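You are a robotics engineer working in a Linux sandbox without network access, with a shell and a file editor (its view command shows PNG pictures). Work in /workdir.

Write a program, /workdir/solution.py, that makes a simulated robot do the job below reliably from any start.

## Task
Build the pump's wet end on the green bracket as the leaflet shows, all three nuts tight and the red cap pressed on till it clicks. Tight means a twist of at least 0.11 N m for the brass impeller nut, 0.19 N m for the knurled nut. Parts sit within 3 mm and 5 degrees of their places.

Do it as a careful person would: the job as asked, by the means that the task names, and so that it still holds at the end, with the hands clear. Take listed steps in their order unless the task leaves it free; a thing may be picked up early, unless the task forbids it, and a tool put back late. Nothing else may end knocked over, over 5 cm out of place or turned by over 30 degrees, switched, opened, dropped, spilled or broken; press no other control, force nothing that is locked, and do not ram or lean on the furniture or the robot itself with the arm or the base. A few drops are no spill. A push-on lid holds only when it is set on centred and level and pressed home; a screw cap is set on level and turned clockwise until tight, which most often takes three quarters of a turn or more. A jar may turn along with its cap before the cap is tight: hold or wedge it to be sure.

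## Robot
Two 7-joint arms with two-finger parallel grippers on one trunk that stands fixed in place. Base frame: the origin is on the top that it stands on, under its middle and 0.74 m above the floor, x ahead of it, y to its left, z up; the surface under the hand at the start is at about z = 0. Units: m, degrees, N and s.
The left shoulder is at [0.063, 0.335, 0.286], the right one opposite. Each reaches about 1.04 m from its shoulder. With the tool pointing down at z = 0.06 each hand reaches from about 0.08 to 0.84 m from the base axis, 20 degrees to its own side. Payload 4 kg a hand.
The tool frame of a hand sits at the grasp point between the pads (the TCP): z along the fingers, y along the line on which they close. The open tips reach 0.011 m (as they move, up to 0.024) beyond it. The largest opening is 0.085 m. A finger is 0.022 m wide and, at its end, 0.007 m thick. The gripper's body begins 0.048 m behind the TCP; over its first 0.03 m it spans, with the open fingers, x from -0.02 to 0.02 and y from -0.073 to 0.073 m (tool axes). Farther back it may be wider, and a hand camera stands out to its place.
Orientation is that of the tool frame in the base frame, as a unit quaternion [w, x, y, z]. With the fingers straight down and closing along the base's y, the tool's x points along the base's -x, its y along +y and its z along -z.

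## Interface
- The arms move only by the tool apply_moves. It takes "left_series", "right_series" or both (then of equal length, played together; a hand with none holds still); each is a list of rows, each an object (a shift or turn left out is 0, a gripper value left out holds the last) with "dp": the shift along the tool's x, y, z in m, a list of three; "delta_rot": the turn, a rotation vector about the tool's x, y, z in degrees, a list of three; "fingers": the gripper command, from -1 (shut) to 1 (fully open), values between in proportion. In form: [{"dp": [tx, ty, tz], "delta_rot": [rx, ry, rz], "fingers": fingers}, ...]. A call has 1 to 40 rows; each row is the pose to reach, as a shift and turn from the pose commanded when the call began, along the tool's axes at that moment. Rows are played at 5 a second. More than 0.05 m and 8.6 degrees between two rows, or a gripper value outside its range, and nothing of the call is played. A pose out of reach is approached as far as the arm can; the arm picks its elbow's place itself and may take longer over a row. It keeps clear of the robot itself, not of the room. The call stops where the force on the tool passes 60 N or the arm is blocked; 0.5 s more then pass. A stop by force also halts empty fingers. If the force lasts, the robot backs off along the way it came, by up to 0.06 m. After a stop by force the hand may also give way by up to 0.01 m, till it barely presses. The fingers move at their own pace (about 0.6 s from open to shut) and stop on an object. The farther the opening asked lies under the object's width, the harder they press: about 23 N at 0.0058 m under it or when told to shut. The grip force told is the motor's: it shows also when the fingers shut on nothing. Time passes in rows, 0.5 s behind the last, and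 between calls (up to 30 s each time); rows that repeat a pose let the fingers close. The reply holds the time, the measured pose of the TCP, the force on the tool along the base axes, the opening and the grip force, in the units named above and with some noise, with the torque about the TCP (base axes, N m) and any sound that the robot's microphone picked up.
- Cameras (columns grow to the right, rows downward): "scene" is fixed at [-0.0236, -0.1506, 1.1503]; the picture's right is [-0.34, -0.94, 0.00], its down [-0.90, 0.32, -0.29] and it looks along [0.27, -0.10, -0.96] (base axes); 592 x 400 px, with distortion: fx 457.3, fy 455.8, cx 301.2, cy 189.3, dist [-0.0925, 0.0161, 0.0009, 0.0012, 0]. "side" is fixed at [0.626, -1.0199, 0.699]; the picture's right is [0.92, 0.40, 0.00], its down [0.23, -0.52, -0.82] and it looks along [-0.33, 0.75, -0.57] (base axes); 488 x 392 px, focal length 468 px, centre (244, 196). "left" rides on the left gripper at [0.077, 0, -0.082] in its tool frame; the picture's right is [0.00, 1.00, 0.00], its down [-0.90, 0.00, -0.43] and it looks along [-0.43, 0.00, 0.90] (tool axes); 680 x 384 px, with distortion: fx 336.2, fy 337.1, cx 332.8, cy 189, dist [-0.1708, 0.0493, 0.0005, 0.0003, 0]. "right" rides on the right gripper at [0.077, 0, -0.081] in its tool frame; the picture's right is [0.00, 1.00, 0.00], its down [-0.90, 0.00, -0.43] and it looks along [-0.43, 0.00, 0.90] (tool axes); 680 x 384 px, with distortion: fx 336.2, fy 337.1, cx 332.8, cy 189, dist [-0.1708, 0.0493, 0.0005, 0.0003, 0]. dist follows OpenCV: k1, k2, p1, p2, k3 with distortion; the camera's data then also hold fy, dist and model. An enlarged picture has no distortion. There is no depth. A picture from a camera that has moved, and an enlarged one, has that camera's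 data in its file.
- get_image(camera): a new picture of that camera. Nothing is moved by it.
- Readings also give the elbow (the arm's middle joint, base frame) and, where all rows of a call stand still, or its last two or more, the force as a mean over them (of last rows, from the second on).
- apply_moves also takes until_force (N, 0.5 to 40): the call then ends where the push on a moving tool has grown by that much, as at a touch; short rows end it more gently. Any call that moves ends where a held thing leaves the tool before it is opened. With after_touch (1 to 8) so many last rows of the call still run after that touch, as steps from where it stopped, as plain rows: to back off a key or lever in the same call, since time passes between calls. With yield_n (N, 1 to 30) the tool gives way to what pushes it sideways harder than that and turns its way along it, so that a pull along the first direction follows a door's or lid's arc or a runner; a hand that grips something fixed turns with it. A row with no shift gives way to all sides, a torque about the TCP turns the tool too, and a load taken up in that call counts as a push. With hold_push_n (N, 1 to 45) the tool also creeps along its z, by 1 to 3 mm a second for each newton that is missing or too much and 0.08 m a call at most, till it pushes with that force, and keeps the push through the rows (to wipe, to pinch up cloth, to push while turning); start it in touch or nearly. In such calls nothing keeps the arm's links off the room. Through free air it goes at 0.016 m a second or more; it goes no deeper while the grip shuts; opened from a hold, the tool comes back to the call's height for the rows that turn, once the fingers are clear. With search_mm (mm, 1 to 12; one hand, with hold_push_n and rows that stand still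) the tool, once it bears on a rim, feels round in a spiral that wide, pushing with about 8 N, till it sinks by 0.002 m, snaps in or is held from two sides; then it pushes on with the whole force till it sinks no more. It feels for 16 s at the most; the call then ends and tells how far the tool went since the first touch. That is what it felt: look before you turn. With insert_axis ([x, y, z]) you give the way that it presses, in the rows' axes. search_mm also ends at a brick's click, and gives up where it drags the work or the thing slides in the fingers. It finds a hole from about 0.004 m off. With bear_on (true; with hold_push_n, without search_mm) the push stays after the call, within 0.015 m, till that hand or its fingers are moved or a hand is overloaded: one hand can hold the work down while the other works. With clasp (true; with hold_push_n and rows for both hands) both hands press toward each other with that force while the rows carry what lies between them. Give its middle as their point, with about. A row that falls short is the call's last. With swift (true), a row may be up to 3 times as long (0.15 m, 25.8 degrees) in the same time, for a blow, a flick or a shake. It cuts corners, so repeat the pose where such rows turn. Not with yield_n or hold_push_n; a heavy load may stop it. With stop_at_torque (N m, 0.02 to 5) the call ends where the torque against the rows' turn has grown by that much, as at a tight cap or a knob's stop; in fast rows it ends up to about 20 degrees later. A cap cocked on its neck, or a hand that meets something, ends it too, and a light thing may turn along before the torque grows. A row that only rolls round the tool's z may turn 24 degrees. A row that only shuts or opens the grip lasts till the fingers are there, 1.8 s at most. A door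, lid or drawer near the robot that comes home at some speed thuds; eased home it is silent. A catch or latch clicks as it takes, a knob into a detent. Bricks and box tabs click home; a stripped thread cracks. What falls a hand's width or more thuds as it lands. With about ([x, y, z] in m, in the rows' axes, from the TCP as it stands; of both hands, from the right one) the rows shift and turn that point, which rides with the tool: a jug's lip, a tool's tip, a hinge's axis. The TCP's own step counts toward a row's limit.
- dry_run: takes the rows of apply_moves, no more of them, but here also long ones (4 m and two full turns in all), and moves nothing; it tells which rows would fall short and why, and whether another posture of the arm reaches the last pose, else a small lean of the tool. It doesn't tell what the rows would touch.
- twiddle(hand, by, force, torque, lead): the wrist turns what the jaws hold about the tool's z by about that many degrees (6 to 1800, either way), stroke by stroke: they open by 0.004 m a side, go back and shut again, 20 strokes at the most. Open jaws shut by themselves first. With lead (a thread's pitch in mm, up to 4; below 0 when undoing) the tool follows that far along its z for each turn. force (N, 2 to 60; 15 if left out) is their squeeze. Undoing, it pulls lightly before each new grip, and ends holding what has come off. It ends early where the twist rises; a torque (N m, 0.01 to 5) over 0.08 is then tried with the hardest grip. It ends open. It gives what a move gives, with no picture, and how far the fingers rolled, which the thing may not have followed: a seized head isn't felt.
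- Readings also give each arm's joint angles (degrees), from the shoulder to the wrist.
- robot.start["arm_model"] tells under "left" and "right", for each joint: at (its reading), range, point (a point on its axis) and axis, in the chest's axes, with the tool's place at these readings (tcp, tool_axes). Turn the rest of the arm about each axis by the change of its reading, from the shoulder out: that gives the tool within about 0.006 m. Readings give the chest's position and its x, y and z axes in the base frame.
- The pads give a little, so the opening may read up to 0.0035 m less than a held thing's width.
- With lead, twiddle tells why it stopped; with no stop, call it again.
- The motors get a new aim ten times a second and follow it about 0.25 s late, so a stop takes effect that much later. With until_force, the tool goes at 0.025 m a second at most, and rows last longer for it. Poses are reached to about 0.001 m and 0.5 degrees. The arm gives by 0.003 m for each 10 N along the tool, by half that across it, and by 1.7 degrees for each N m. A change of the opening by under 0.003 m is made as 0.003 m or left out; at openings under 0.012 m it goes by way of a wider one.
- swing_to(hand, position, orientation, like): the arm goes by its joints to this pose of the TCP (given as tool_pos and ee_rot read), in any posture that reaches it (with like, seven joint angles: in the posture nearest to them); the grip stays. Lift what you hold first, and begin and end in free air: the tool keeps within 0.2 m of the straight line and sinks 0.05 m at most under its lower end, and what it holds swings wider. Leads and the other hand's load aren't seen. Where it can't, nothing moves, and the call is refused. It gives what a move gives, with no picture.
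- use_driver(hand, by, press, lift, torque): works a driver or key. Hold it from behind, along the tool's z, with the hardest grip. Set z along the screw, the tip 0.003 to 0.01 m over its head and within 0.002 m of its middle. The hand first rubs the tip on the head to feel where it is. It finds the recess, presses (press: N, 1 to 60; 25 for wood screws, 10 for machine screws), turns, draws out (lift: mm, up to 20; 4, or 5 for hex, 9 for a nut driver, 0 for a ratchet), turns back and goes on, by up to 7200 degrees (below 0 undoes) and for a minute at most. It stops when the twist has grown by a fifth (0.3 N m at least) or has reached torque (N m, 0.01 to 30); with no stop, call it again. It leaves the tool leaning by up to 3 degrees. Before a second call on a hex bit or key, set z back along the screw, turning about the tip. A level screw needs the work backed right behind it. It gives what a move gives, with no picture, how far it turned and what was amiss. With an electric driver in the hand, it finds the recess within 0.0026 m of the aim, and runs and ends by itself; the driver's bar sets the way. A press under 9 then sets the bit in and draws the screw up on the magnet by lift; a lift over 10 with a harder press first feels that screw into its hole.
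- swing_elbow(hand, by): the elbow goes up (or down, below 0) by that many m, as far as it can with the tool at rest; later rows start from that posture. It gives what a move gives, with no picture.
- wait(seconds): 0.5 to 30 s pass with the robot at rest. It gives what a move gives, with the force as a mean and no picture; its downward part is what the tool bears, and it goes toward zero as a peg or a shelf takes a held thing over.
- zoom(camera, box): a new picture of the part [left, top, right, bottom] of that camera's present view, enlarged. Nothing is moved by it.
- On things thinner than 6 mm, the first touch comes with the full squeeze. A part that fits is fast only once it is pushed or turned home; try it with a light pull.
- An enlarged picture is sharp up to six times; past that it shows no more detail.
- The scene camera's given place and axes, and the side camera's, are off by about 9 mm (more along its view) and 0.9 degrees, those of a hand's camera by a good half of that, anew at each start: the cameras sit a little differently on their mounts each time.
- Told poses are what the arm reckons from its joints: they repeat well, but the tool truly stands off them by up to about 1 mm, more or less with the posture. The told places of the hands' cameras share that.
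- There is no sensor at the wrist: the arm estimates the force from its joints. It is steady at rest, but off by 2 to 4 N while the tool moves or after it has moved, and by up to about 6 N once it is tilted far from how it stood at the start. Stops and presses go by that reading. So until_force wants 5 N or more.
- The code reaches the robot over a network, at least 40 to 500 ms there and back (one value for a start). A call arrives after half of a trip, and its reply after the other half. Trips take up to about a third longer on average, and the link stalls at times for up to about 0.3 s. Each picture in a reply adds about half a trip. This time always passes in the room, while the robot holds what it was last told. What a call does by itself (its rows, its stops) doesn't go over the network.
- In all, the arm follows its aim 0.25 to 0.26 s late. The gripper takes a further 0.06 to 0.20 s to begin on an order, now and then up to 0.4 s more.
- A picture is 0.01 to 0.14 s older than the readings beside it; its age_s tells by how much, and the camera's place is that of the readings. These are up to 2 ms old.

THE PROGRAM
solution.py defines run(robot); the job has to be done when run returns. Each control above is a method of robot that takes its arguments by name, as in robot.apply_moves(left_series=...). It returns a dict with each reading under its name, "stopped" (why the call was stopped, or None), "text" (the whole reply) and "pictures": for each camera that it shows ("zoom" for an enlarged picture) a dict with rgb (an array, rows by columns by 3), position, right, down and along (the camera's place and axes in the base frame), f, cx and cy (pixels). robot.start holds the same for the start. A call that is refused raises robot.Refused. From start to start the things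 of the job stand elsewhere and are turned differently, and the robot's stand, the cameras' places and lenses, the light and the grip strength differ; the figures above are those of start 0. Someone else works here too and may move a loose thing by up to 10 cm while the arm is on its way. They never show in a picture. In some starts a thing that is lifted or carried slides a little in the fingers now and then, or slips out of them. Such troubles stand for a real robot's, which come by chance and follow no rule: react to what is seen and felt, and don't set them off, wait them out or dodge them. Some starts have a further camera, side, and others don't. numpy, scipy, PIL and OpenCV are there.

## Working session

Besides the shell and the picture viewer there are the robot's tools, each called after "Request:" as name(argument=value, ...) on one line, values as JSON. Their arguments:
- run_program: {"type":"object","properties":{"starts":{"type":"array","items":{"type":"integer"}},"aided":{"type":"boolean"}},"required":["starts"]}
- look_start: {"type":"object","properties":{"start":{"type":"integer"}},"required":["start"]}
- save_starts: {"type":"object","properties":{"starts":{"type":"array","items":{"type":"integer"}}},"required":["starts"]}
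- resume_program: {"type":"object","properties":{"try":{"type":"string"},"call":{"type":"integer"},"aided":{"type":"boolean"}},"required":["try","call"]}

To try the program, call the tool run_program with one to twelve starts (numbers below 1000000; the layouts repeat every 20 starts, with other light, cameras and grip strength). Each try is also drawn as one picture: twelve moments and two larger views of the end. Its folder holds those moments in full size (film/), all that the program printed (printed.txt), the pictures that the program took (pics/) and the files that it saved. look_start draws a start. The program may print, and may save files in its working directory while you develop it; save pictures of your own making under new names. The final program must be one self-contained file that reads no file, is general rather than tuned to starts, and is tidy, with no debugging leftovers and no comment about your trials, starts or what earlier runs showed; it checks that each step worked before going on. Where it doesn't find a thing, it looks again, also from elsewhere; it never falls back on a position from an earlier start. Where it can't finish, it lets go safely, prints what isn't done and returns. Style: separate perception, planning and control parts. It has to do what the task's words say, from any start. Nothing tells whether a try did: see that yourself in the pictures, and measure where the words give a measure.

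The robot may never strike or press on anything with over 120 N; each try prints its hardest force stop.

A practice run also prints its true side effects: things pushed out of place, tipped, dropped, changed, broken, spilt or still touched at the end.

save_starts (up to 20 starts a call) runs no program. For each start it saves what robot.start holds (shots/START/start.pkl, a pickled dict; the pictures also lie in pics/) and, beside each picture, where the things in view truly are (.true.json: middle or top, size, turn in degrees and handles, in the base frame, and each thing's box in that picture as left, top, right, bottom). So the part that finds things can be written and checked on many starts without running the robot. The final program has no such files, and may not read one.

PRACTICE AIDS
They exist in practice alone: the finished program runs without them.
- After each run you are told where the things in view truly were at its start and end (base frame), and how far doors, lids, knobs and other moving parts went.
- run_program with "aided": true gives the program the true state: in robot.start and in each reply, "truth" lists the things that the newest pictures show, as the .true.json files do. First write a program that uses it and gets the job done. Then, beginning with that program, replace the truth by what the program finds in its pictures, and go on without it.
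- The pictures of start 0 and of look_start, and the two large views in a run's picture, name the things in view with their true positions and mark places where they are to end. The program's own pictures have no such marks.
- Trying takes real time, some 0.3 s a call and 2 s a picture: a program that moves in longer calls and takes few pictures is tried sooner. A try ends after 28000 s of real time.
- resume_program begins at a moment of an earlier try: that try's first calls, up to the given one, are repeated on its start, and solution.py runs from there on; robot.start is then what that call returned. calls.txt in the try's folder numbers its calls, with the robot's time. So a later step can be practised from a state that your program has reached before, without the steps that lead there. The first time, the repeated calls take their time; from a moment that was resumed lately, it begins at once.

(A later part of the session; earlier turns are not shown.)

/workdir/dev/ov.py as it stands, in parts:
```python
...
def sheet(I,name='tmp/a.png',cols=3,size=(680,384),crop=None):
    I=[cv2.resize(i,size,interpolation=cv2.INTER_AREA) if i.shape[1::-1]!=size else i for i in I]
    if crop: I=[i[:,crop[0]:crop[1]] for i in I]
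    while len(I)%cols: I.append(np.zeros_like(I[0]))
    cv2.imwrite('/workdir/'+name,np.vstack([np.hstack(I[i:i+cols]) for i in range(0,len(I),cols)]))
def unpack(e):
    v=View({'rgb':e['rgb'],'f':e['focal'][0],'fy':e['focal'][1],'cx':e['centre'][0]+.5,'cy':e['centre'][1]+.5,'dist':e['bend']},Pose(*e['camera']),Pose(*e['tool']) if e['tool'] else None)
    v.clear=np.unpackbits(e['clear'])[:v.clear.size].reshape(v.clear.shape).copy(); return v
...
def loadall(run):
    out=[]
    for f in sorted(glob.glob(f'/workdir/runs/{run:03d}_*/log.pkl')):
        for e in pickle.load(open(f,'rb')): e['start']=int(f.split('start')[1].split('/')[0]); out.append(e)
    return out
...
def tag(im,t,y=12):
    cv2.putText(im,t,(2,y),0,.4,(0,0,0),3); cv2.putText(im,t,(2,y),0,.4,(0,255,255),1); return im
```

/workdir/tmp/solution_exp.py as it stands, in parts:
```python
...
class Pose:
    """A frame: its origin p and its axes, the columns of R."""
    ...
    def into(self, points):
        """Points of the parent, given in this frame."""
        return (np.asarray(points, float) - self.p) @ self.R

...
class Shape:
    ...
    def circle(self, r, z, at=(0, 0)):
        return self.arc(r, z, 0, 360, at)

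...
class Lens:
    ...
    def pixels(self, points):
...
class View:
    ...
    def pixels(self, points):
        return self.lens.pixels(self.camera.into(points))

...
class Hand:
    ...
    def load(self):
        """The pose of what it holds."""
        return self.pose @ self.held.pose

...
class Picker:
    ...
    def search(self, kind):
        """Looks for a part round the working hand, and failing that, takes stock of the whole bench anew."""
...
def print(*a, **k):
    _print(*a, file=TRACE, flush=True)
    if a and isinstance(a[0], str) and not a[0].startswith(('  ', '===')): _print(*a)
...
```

```bash
cd /workdir; cat dev/build.sh; cat dev/dbg.py; cat dev/foot.py; cat tmp/exp2.py; cat dev/ov.py; cat tmp/drop.py; ls runs | tail -8
```

```text
#!/bin/bash
# usage: build.sh [dev footer files...]
cd /workdir
python - "$@" <<'P'
import glob,sys
parts=[open(f).read().strip('\n') for f in sorted(glob.glob('src/[a-z]_*.py'))+sys.argv[1:]]
open('solution.py','w').write('\n\n\n'.join(parts)+'\n')
P
python -m py_compile solution.py && wc -l solution.py

# ---- dev only ----
import pickle, time, traceback
np.set_printoptions(legacy='1.25', suppress=True, precision=2, linewidth=200)
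LOG = []
def overlay(view, shape, pose, im=None, col=(0, 0, 255)):
    if im is None:
        im = view.rgb[:, :, ::-1].copy()
        cs, _ = cv2.findContours(1 - view.clear, cv2.RETR_LIST, cv2.CHAIN_APPROX_SIMPLE); cv2.drawContours(im, cs, -1, (255, 128, 0), 1)
    if shape is not None:
        _, px, n = view.edges(shape, pose)
        for p in px: cv2.circle(im, (int(p[0] * 16), int(p[1] * 16)), 14, col, -1, cv2.LINE_AA, 4)
    return im
def short(h):
    r = h.link.readings; s = h.side
    return f"t={r['time']} p={h.pose.p*1e3} yaw={h.pose.yaw:.1f} F={r[s+'_force']} Tz={r[s+'_ft_torque'][2]} w={h.width} gf={r[s+'_grip_force']} q={np.round(r[s+'_joint angles']).astype(int).tolist()}"
def extra(reply):
    return {k: v for k, v in reply.items() if not k.startswith(('left_', 'right_', 'chest')) and k not in ('text', 'pictures', 'truth', 'time', 'arm_model') and v is not None}
def pack(tag, view, **more):
    l = view.lens
    LOG.append(dict(tag=tag, rgb=view.rgb, focal=l.focal, centre=l.centre, bend=l.bend, camera=(view.camera.p, view.camera.R),
                    tool=(view.tool.p, view.tool.R) if view.tool else None, clear=np.packbits(view.clear), **more))
def save():
    pickle.dump(LOG, open('log.pkl', 'wb'))
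import sys, os
VERBOSE = True
_call = Link.call
def call(self, name, **a):
    t = time.time()
    r = _call(self, name, **a); self.count = getattr(self, 'count', 0) + 1
    if r.get('truth'): globals()['TRUTH'] = r['truth']
    if name in ('zoom', 'get_image', 'wait'): return r
    if name == 'dry_run':
        if 'short' in r['text']: print(f'  #{self.count} dry', r['text'][:200])
        return r
    s = a.get('hand') or [k for k in a if k.endswith('_series')][0][:-7]
    o = {k: (round(v, 2) if isinstance(v, float) else v) for k, v in a.items() if not k.endswith('_series') and k not in ('hand', 'position', 'orientation', 'like')}
    w, x, y, z = r[s+'_ee_rot']; P = Pose(r[s+'_tool_pos'], Rotation.from_quat([x, y, z, w]).as_matrix())
    e = {k: (v[:110] if isinstance(v, str) else v) for k, v in extra(r).items()}
    e.update({k: v for k, v in r.items() if 'out of reach' in k})
    e = {k: v for k, v in e.items() if 'joints allow' not in k}
    print(f"  #{self.count} t={r['time']} {name[:5]} {s[0]} n={len(a.get(s+'_series', []))} {o or ''} p={(P.p*1e3).round(1).tolist()} yaw={wrap(P.yaw):.1f} F={r[s+'_force']} w={r[s+'_grip_width']*1e3:.1f} q={np.round(r[s+'_joint angles']).astype(int).tolist()} {e or ''}")
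    return r
Link.call = call
def show(t): return 'None' if t is None else f"{t.kind.name}{round(t.kind.attitude.tilt) or ''} {(t.pose.p*1e3).round(1).tolist()} yaw={wrap(t.pose.yaw):.1f} tilt={min(t.pose.tilt,180-t.pose.tilt):.1f} s={t.score:.2f}"
def P2(p): return (p.p, p.R)
def wrapf(name, after):
    f = globals()[name]
    def g(*a, **k):
        r = f(*a, **k); after(r, *a, **k); return r
    globals()[name] = g
def a_rec(r, view, guesses, *a, **k):
    print('  recognise', [(g.kind.name[:5], round(g.score, 2)) for g in guesses[:2]], (guesses[0].pose.p[:2]*1e3).round().tolist(), '->', show(r), true_near(r.kind, r.pose) if r else true_near(guesses[0].kind, guesses[0].pose))
    pack('rec', view, guesses=[(g.kind.name, P2(g.pose), g.score) for g in guesses], **(dict(kind=r.kind.name, lie=round(r.kind.attitude.tilt), pose=P2(r.pose), score=r.score) if r else {}))
wrapf('recognise', a_rec)
TRUTH = None
def true_near(kind, pose):
    T = TRUTH['things'] if isinstance(TRUTH, dict) else TRUTH or []
    mid = pose.out([0, 0, kind.height / 2])
    T = [t for t in T if {'seal chamber': 'chamber', 'inlet cover': 'cover'}.get(kind.name, kind.name.split()[0]) in t['name']]
    if not T: return ''
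    t = min(T, key=lambda t: length(np.array(t['centre']) - mid))
    return f" | true-est {((np.array(t['centre']) - mid)*1e3).round(1).tolist()} tilt {t.get('tilt')}"
def a_held(r, view, thing):
    print('  held', show(r), 'was', (thing.pose.p*1e3).round(1).tolist(), round(wrap(thing.pose.yaw), 1), true_near(r.kind, view.tool @ r.pose)); pack('held', view, kind=r.kind.name, pose=P2(view.tool @ r.pose), score=r.score, before=P2(thing.pose))
wrapf('fit_held', a_held)
def a_seat(r, view, kind, seat, others):
    print('  seated', show(r), 'off', ((r.pose.p-seat.p)*1e3).round(1).tolist(), true_near(kind, r.pose)); pack('seated', view, kind=r.kind.name, pose=P2(r.pose), score=r.score, seat=P2(seat), others=[(o.kind.name, P2(o.pose)) for o in others])
wrapf('fit_seated', a_seat)
def a_cal(r, view, shape, near, span):
    print('  cal', show(r)); pack('cal', view, kind='bracket', pose=P2(r.pose), score=r.score, near=P2(near))
wrapf('fit_bracket_closely', a_cal)
def a_refit(r, view, shape, known):
    print('  refit', ((r.p-known.p)*1e3).round(2).tolist(), round(wrap(r.yaw-known.yaw), 2), round(match_score([view], shape, r), 2)); pack('refit', view, kind='bracket', pose=P2(r), known=P2(known))
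wrapf('refit_bracket', a_refit)
wrapf('solve_mount', lambda r, *a: print('  mount', r[0].p*1e3, rotvec_of(r[0].R), 'bracket', r[1].p*1e3, round(wrap(r[1].yaw), 2), 'miss', round(r[2]*1e3, 2)))
def a_fb(r, views):
    print('  find_bracket', None if r is None else (r.p*1e3, round(wrap(r.yaw), 1)))
    for v in views: pack('fb', v)
wrapf('find_bracket', a_fb)
def a_leaf(r, views, near, span, turns):
    print('  leaflet', r[0].p*1e3, round(wrap(r[0].yaw), 1), round(r[1], 2))
    if span > .1:
        for v in views: pack('leaf', v, near=P2(near))
wrapf('fit_leaflet', a_leaf)
_scan = Scout.scan
def scan(self, hand, views):
    for v in views: pack('scan', v, leaflet=P2(self.room.leaflet), bracket=P2(self.room.bracket))
    t = time.time(); _scan(self, hand, views)
    print('  scan', len(views), round(time.time()-t, 1), 's; missing', {k.name: self.missing(k) for k in PARTS if self.missing(k)})
Scout.scan = scan
_sc = Picker.spot_closely
def spot_closely(self, hand, grasp):
    g = _sc(self, hand, grasp); print('  close', show(g.thing), true_near(g.thing.kind, g.thing.pose)); return g
Picker.spot_closely = spot_closely
_take = Picker.take
def take(self, hand, grasp):
    print(f'  take {grasp.side} lean={grasp.lean} yaw={wrap(grasp.yaw):.0f} cost={grasp.cost:.0f} suits={grasp.suits}'); return _take(self, hand, grasp)
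Picker.take = take
_do = Job.do
def do(self, step):
    print(f'=== step {STEPS.index(step)} {step.kind.name} call {self.crew.link.count} real {time.time()-T0:.0f}')
    snapshot(self, STEPS.index(step))
    _do(self, step)
Job.do = do
def snapshot(job, i):
    r = job.room; th = lambda L: [(t.kind.name, P2(t.pose), t.score) for t in L]
    pickle.dump(dict(i=i, count=job.crew.link.count, bracket=P2(r.bracket), leaflet=P2(r.leaflet), cartons=dict(r.cartons), loose=th(r.loose), built=th(r.built), active=job.crew.active and job.crew.active.side,
        hands={s: dict(lens=h.lens.__dict__, told_mount=P2(h.told_mount), mount_error=P2(h.mount_error), bracket=h.bracket and P2(h.bracket), aim=P2(h.aim), opening=h.opening, parking=P2(h.arm.parking)) for s, h in job.crew.hands.items()}), open(f'state{i}.pkl', 'wb'))
_run = run
T0 = time.time()
RESUME = globals().get('RESUME')
_print = print
TRACE = open('trace.txt', 'w')
def print(*a, **k):
    _print(*a, file=TRACE, flush=True)
    if a and isinstance(a[0], str) and not a[0].startswith(('  ', '===')): _print(*a)
def resumed(robot):
    S = pickle.load(open(RESUME, 'rb')); K = {k.name: k for k in PARTS}
    pics = {c: robot.get_image(camera=c)['pictures'][c] for c in ('left', 'right', 'scene')}
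    robot.start = {**robot.start, **robot.wait(seconds=0.5), 'pictures': pics}
    def prepare(job):
        r = job.room; r.bracket, r.leaflet = Pose(*S['bracket']), Pose(*S['leaflet']); job.crew.link.count = S['count'] + 4; r.cartons.update(S.get('cartons', {}))
        r.loose[:] = [Thing(K[n], Pose(*p), *s) for n, p, *s in S['loose']]; r.built[:] = [Thing(K[n], Pose(*p)) for n, p, *s in S['built']]
        for s, h in job.crew.hands.items():
            d = S['hands'][s]; h.told_mount, h.mount_error, h.aim, h.opening = Pose(*d['told_mount']), Pose(*d['mount_error']), Pose(*d['aim']), d['opening']
            h.bracket = d['bracket'] and Pose(*d['bracket'])
        for s, h in job.crew.hands.items():
            o = job.crew.other(h); h.arm.parking = Pose(*S['hands'][s]['parking']) if 'parking' in S['hands'][s] else plan_parking(h.arm, r, o.arm)
        for s, h in job.crew.hands.items():
            o = job.crew.other(h).arm; h.arm.neighbour = o.skeleton(o.elbow(o.posture(o.parking)), o.parking)
        job.crew.active = S['active'] and job.crew.hands[S['active']]
    Job.prepare = prepare
    do1 = Job.do
    Job.do = lambda self, step: do1(self, step) if STEPS.index(step) >= S['i'] else None
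def run(robot):
    global T0; T0 = time.time()
    try:
        if RESUME: resumed(robot)
        _run(robot)
    except Exception: _print(traceback.format_exc()[-900:]); print('  ' + traceback.format_exc())
    print('real', round(time.time()-T0), 'cpu', round(time.process_time())); save()
# dev only: where do parts end that fall near the bracket?
def _run(robot):
    job = Job(robot); job.prepare(); room, crew = job.room, job.crew; rng = np.random.default_rng(int(time.time())); down = []
    for step in STEPS:
        try:
            things = [t for t in room.known(step.kind) if t not in down]
            if not things: continue
            job.picker.pick_up(things); hand = crew.active
            seat = hand.bracket @ step.seat
            goal = tool_over(hand.held, seat.at_height(step.entry + 0.015), plan_fitting_yaw(hand.arm, hand.held, seat, hand.bracket))
            route = plan_route(hand.arm, room, hand.aim, goal, hand.body, True)
            near = [i for i, p in enumerate(route) if length((p.p - hand.bracket.p)[:2]) < 0.14]
            n = int(rng.choice(near))
            if n > 6: hand.follow(route[:n - 5]); route, n = route[n - 5:], 5
            rows = hand.rows(route[:n + 3])
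            for row in rows[hand.side + '_series'][n:]: row['fingers'] = float(min(1, 2 * (hand.grip + .004) / WIDEST - 1))
            hand.link.call('apply_moves', **rows); hand.aim = hand.pose; hand.held = None; hand.opening = hand.width
            hand.move(hand.aim.at_height(max(0.22, hand.aim.p[2])), rest=10); hand.opening = WIDEST
            crew.turn_eye(hand, hand.bracket.p, 180, 0, 0.36)
            views = [hand.look(), hand.look(hand.bracket.out(box_points((-.13, -.1, 0), (.13, .1, .03))))]
            hand.look(); T = list(TRUTH['things'] if isinstance(TRUTH, dict) else TRUTH); job.scout.fixed_view('scene'); T += list(TRUTH['things'] if isinstance(TRUTH, dict) else TRUTH)
            key = {'seal chamber': 'chamber', 'inlet cover': 'cover'}.get(step.kind.name, step.kind.name.split()[0])
            T = [t for t in T if key in t['name'] and 'carton' not in t['name'] and not (key == 'impeller' and 'nut' in t['name'])
                 and all(length((np.array(t['centre']) - o.pose.p)[:2]) > 0.012 for o in room.loose if o.kind.part is step.kind)]
            at = (hand.bracket.into(route[n].p) * 1e3).round().tolist()
            if T:
                t = T[0]; thing = Thing(step.kind, Pose(np.array(t['centre']) * [1, 1, 0])); down.append(thing)
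                if length((thing.pose.p - hand.bracket.p)[:2]) > 0.02: room.loose.append(thing)
                _print('D', key, at, '->', (hand.bracket.into(t['centre']) * 1e3).round().tolist(), 'tilt', t['tilt'], 'foot', round(t['foot_top_z'][0] * 1e3))
            else: t = None; _print('D', key, at, '-> unseen')
            for v in views: pack('plate', v, kind=step.kind.name, truth=t, bracket=P2(hand.bracket))
        except Trouble as trouble:
            _print('T', step.kind.name, trouble); job.get_clear()
import glob,pickle,sys
src='\n\n'.join(open(f).read() for f in sorted(glob.glob(__import__('os').environ.get('SRC','/workdir/src')+'/[a-z]_*.py')))
exec(compile(src,'solution','exec'))
np.set_printoptions(legacy='1.25',suppress=True,precision=2,linewidth=170)
def overlay(view,shape,pose,im=None,col=(0,0,255),mask=True):
    if im is None:
        im=view.rgb[:,:,::-1].copy()
        if mask:
            cs,_=cv2.findContours(1-view.clear,cv2.RETR_LIST,cv2.CHAIN_APPROX_SIMPLE); cv2.drawContours(im,cs,-1,(255,128,0),1)
    if shape is not None:
        _,px,n=view.edges(shape,pose)
        for p in px: cv2.circle(im,(int(p[0]*16),int(p[1]*16)),14,col,-1,cv2.LINE_AA,4)
    return im
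def sheet(I,name='tmp/a.png',cols=3,size=(680,384),crop=None):
    I=[cv2.resize(i,size,interpolation=cv2.INTER_AREA) if i.shape[1::-1]!=size else i for i in I]
    if crop: I=[i[:,crop[0]:crop[1]] for i in I]
    while len(I)%cols: I.append(np.zeros_like(I[0]))
    cv2.imwrite('/workdir/'+name,np.vstack([np.hstack(I[i:i+cols]) for i in range(0,len(I),cols)]))
def unpack(e):
    v=View({'rgb':e['rgb'],'f':e['focal'][0],'fy':e['focal'][1],'cx':e['centre'][0]+.5,'cy':e['centre'][1]+.5,'dist':e['bend']},Pose(*e['camera']),Pose(*e['tool']) if e['tool'] else None)
    v.clear=np.unpackbits(e['clear'])[:v.clear.size].reshape(v.clear.shape).copy(); return v
def load(run):
    return pickle.load(open(glob.glob(f'/workdir/runs/{run:03d}_*/log.pkl')[0],'rb'))
KINDS={k.name:k for k in [*PARTS,BRACKET]}
def label(im,t):
    im=im.copy(); cv2.putText(im,t,(125,16),0,.5,(0,0,0),3); cv2.putText(im,t,(125,16),0,.5,(0,255,255),1); return im
def loadall(run):
    out=[]
    for f in sorted(glob.glob(f'/workdir/runs/{run:03d}_*/log.pkl')):
        for e in pickle.load(open(f,'rb')): e['start']=int(f.split('start')[1].split('/')[0]); out.append(e)
    return out
def crop(v,pose,kind,size=150,im=None):
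    px=v.pixels(pose.out(kind.hull)); c=(px.min(0)+px.max(0))/2; h=(px.max(0)-px.min(0)).max()*.65
    M=np.array([[2*h/size,0,c[0]-h],[0,2*h/size,c[1]-h]])
    return cv2.warpAffine(v.rgb[:,:,::-1].copy() if im is None else im,M,(size,size),flags=cv2.INTER_LINEAR|cv2.WARP_INVERSE_MAP)
def tag(im,t,y=12):
    cv2.putText(im,t,(2,y),0,.4,(0,0,0),3); cv2.putText(im,t,(2,y),0,.4,(0,255,255),1); return im
# dev only: practise the recovery by letting go of chosen parts on the way
DROPS = dict(globals().get('DROPS') or {})
_line_up = Fitter.line_up
_rng = np.random.default_rng(int(time.time()))
def line_up(self, hand, step):
    i = STEPS.index(step)
    if i in DROPS:
        share = DROPS.pop(i); seat = hand.bracket @ step.seat
        goal = tool_over(hand.held, seat.at_height(step.entry + 0.015), plan_fitting_yaw(hand.arm, hand.held, seat, hand.bracket))
        route = plan_route(hand.arm, self.room, hand.aim, goal, hand.body, True)
        n = min(len(route) - 1, int(len(route) * share))
        while n > 0 and length(rotvec_of(hand.aim.R.T @ route[n].R)) > 160 or n > 36: n -= 1
        poses = route[:n + 3]
        rows = hand.rows(poses)
        for row in rows[hand.side + '_series'][n:]: row['fingers'] = float(min(1, 2 * (hand.grip + .004) / WIDEST - 1))
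        hand.link.call('apply_moves', **rows); hand.aim = hand.pose; hand.held = None; hand.opening = hand.width
        _print('DROPPED', step.kind.name, (hand.pose.p * 1e3).round(), 'from bracket', round(length((hand.pose.p - hand.bracket.p)[:2]) * 1e3))
        raise Trouble('it left the fingers')
    return _line_up(self, hand, step)
Fitter.line_up = line_up
037_start82
037_start83
037_start85
037_start86
038_start82
038_start83
038_start85
038_start86
```

```bash
cd /workdir; dev/build.sh; cat runs/038_*/printed.txt | grep -a '^D' ; cat > tmp/p1.py <<'E'
exec(open('/workdir/dev/ov.py').read())
E=[e for e in loadall(38) if e['tag']=='plate' and e['truth']]
I=[]
for k,e in enumerate(E):
    if k%2==0: continue
    b=Pose(*e['bracket']); c=b.into(e['truth']['centre'])*1e3
    if abs(c[0])<115 and abs(c[1])<85:
        v=unpack(e); im=v.rgb[:,:,::-1].copy(); px=v.pixels(np.array(e['truth']['centre'])); cv2.circle(im,(int(px[0]),int(px[1])),3,(0,0,255),-1)
        I.append(tag(im,f"{k} {e['start']} {e['kind']} {c.round()} tilt {e['truth']['tilt']}"))
print(len(I)); sheet(I[:12],cols=3,size=(640,360))
E
python tmp/p1.py
```

```text
2317 solution.py
D ceramic [-108.0, 0.0, 177.0] -> [-112.0, -9.0, 5.0] tilt 180 foot 0
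D spring [-35.0, 4.0, 177.0] -> [75.0, 146.0, 8.0] tilt 0 foot 0
D chamber [-109.0, -46.0, 206.0] -> [-174.0, 28.0, 14.0] tilt 180 foot 0
D diffuser [100.0, -50.0, 209.0] -> [127.0, -129.0, 13.0] tilt 180 foot 0
D impeller [-27.0, -86.0, 187.0] -> [-64.0, 112.0, 11.0] tilt 0 foot 0
D diffuser [61.0, 11.0, 209.0] -> [254.0, -133.0, 13.0] tilt 0 foot 0
D impeller [-58.0, 40.0, 189.0] -> [-35.0, -111.0, 11.0] tilt 0 foot 0
D brass [3.0, -2.0, 178.0] -> [80.0, -176.0, 8.0] tilt 0 foot 0
D cover [118.0, 53.0, 230.0] -> [126.0, 82.0, 24.0] tilt 108 foot -31
D ceramic [-47.0, 50.0, 176.0] -> [-57.0, 34.0, 15.0] tilt 180 foot 10
D spring [-58.0, 71.0, 176.0] -> [-60.0, 82.0, 8.0] tilt 0 foot 0
D chamber [-0.0, 16.0, 204.0] -> [-6.0, -6.0, 49.0] tilt 4 foot 33
D impeller [-27.0, 17.0, 186.0] -> [-13.0, 182.0, 14.0] tilt 133 foot -16
D diffuser [64.0, 14.0, 209.0] -> [268.0, -97.0, 13.0] tilt 180 foot 0
D impeller [29.0, -22.0, 187.0] -> [5.0, -291.0, 14.0] tilt 133 foot -16
D impeller [-59.0, 90.0, 155.0] -> [-59.0, 104.0, 22.0] tilt 39 foot -4
D brass [31.0, -5.0, 178.0] -> [229.0, -169.0, 8.0] tilt 90 foot -4
D cover [74.0, 15.0, 207.0] -> [142.0, 100.0, 24.0] tilt 108 foot -33
D knurled [90.0, 40.0, 174.0] -> [165.0, 20.0, 12.0] tilt 90 foot -5
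D knurled [-47.0, -6.0, 174.0] -> [-75.0, -34.0, 22.0] tilt 90 foot 6
D red [-42.0, -84.0, 197.0] -> [-48.0, -103.0, 8.0] tilt 0 foot 0
D ceramic [-17.0, -127.0, 308.0] -> [-10.0, -134.0, 5.0] tilt 0 foot 0
D spring [-39.0, -99.0, 147.0] -> [-40.0, -101.0, 8.0] tilt 0 foot 0
D chamber [-15.0, -8.0, 204.0] -> [9.0, 197.0, 14.0] tilt 180 foot 0
D impeller [-115.0, 20.0, 154.0] -> [-116.0, 20.0, 11.0] tilt 0 foot 0
D diffuser [64.0, 88.0, 209.0] -> [121.0, 166.0, 13.0] tilt 0 foot 0
D impeller [1.0, -0.0, 188.0] -> [-104.0, -247.0, 11.0] tilt 0 foot 0
D diffuser [81.0, 69.0, 213.0] -> [55.0, 95.0, 13.0] tilt 180 foot 0
D impeller [6.0, -53.0, 186.0] -> [13.0, -110.0, 11.0] tilt 180 foot 0
D brass [-49.0, 37.0, 177.0] -> [-48.0, 37.0, 18.0] tilt 0 foot 10
D cover [-0.0, -0.0, 229.0] -> [162.0, 23.0, 173.0] tilt 0 foot 146
D knurled [53.0, -8.0, 174.0] -> [200.0, -95.0, 9.0] tilt 0 foot 0
D knurled [-44.0, -66.0, 220.0] -> [223.0, -145.0, 9.0] tilt 0 foot 0
D red [-14.0, 108.0, 81.0] -> [-17.0, 120.0, 8.0] tilt 0 foot 0
D ceramic [-23.0, 25.0, 177.0] -> [-141.0, 126.0, 5.0] tilt 0 foot 0
D spring [-55.0, 32.0, 177.0] -> [-71.0, 44.0, 18.0] tilt 0 foot 10
D chamber [-66.0, 40.0, 204.0] -> [-69.0, 111.0, 22.0] tilt 17 foot -3
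D impeller [-113.0, -8.0, 91.0] -> [-113.0, -9.0, 11.0] tilt 0 foot 0
D diffuser [7.0, 39.0, 209.0] -> [40.0, 172.0, 13.0] tilt 180 foot 0
D impeller [-78.0, 33.0, 187.0] -> [-79.0, 32.0, 21.0] tilt 0 foot 10
D impeller [-99.0, 36.0, 224.0] -> [91.0, 144.0, 11.0] tilt 0 foot 0
D brass [48.0, 17.0, 178.0] -> [-151.0, 147.0, 8.0] tilt 90 foot 0
D cover [72.0, 52.0, 204.0] -> [40.0, 114.0, 24.0] tilt 108 foot -33
D knurled [116.0, -1.0, 174.0] -> [331.0, -76.0, 12.0] tilt 90 foot -4
D knurled [54.0, 93.0, 174.0] -> [262.0, 137.0, 9.0] tilt 180 foot 0
9
```

View /workdir/tmp/a.png

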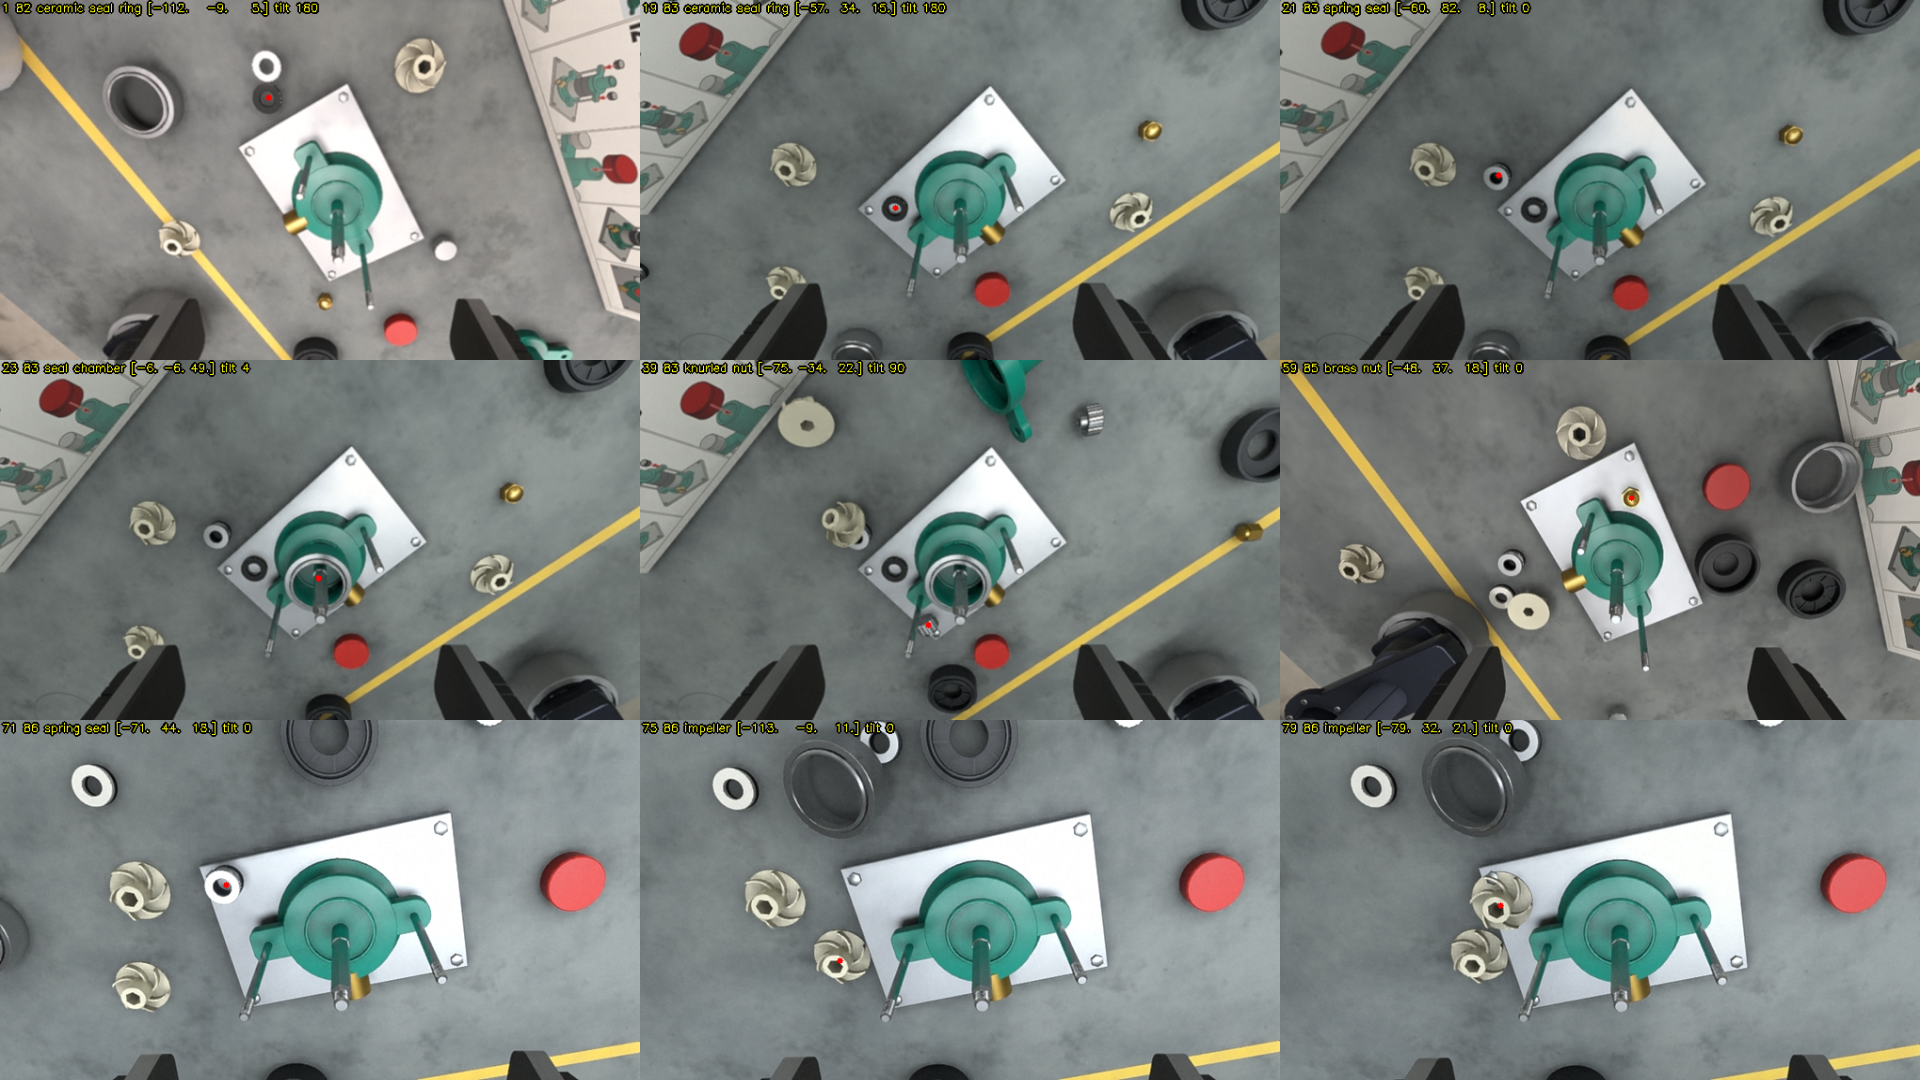

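```bash
cd /workdir; cat > tmp/p2.py <<'E'
import glob,re,pickle,numpy as np
for f in sorted(glob.glob('runs/0[23]*_start*/trace.txt')):
    L=open(f,errors='replace').read().split('\n'); st=glob.glob(f.replace('trace.txt','state*.pkl'))
    if not st: continue
    try: b=pickle.load(open(st[0],'rb'))['bracket'][0]*1e3
    except Exception: continue
    for i,l in enumerate(L):
        if l.startswith('Trouble') and 'left the fingers' in l and 'it left' not in l:
            m=re.search(r'p=\[([^\]]*)\]',L[i-1]); 
            if not m: continue
            p=np.array(eval(m.group(1))); print(f[5:17], l[17:40].ljust(24), 'dist',round(np.hypot(*(p-b)[:2])),'z',round(p[2]), L[i-1].split(' p=')[0][-40:])
E
python tmp/p2.py
```

```text
021_start43/ knurled nut: the knurle  dist 357 z 88   #362 t=655.8 apply l n=2 
021_start44/ knurled nut: the knurle  dist 400 z 87   #318 t=608.0 apply l n=2 
026_start52/ seal chamber: the seal   dist 191 z 218   #182 t=247.0 apply r n=15 
026_start52/ impeller: the impeller   dist 134 z 90   #296 t=405.8 apply r n=2 
026_start52/ diffuser ring: the diff  dist 196 z 220   #388 t=528.0 apply l n=18 
026_start52/ diffuser ring: the diff  dist 267 z 88   #699 t=1061.9 apply l n=2 
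026_start52/ diffuser ring: the diff  dist 243 z 89   #724 t=1086.4 apply l n=25 
027_start54/ spring seal: the spring  dist 163 z 119   #104 t=176.4 apply r n=17 
027_start55/ impeller: the impeller   dist 135 z 90   #276 t=370.8 apply l n=15 
027_start55/ knurled nut: the knurle  dist 234 z 103   #441 t=863.8 apply r n=31 
027_start55/ knurled nut: the knurle  dist 133 z 245   #462 t=885.9 apply r n=12 
028_start63/ impeller: the impeller   dist 156 z 122   #130 t=219.0 apply l n=17 
028_start63/ diffuser ring: the diff  dist 237 z 162   #216 t=353.4 apply l n=24 
028_start65/ diffuser ring: the diff  dist 516 z 360   #243 t=383.7 apply r n=40 
028_start65/ knurled nut: the knurle  dist 107 z 173   #498 t=1060.4 apply r n=23 
028_start65/ knurled nut: the knurle  dist 100 z 157   #534 t=1100.2 apply r n=23 
028_start71/ seal chamber: the seal   dist 144 z 369   #154 t=280.3 apply l n=40 
028_start71/ brass nut: the brass nu  dist 103 z 176   #402 t=798.2 apply r n=26 
033_start60/ diffuser ring: the diff  dist 197 z 178   #246 t=362.9 apply l n=40 
033_start64/ impeller: the impeller   dist 136 z 89   #190 t=258.7 apply l n=23 
033_start70/ impeller: the impeller   dist 198 z 91   #191 t=335.1 apply r n=23 
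033_start70/ diffuser ring: the diff  dist 3 z 179   #242 t=415.9 apply r n=4 
035_start60/ diffuser ring: the diff  dist 159 z 63   #250 t=362.8 apply l n=40 
035_start60/ diffuser ring: the diff  dist 89 z 209   #273 t=391.6 apply l n=19 
035_start60/ inlet cover: the inlet   dist 246 z 108   #389 t=706.8 apply r n=2 
035_start60/ knurled nut: the knurle  dist 280 z 84   #437 t=767.5 apply r n=33 
036_start73/ inlet cover: the inlet   dist 243 z 108   #409 t=759.6 apply r n=2 
036_start76/ diffuser ring: the diff  dist 149 z 120   #214 t=291.7 apply l n=29 
036_start79/ diffuser ring: the diff  dist 130 z 87   #213 t=270.8 apply l n=17 
036_start79/ knurled nut: the knurle  dist 262 z 84   #635 t=1137.8 apply l n=2 
037_start82/ red cap: the red cap le  dist 157 z 138   #529 t=1272.2 apply l n=14 
037_start85/ diffuser ring: the diff  dist 230 z 51 2 t=388.3 apply r n=6 {'until_force': 6}
```

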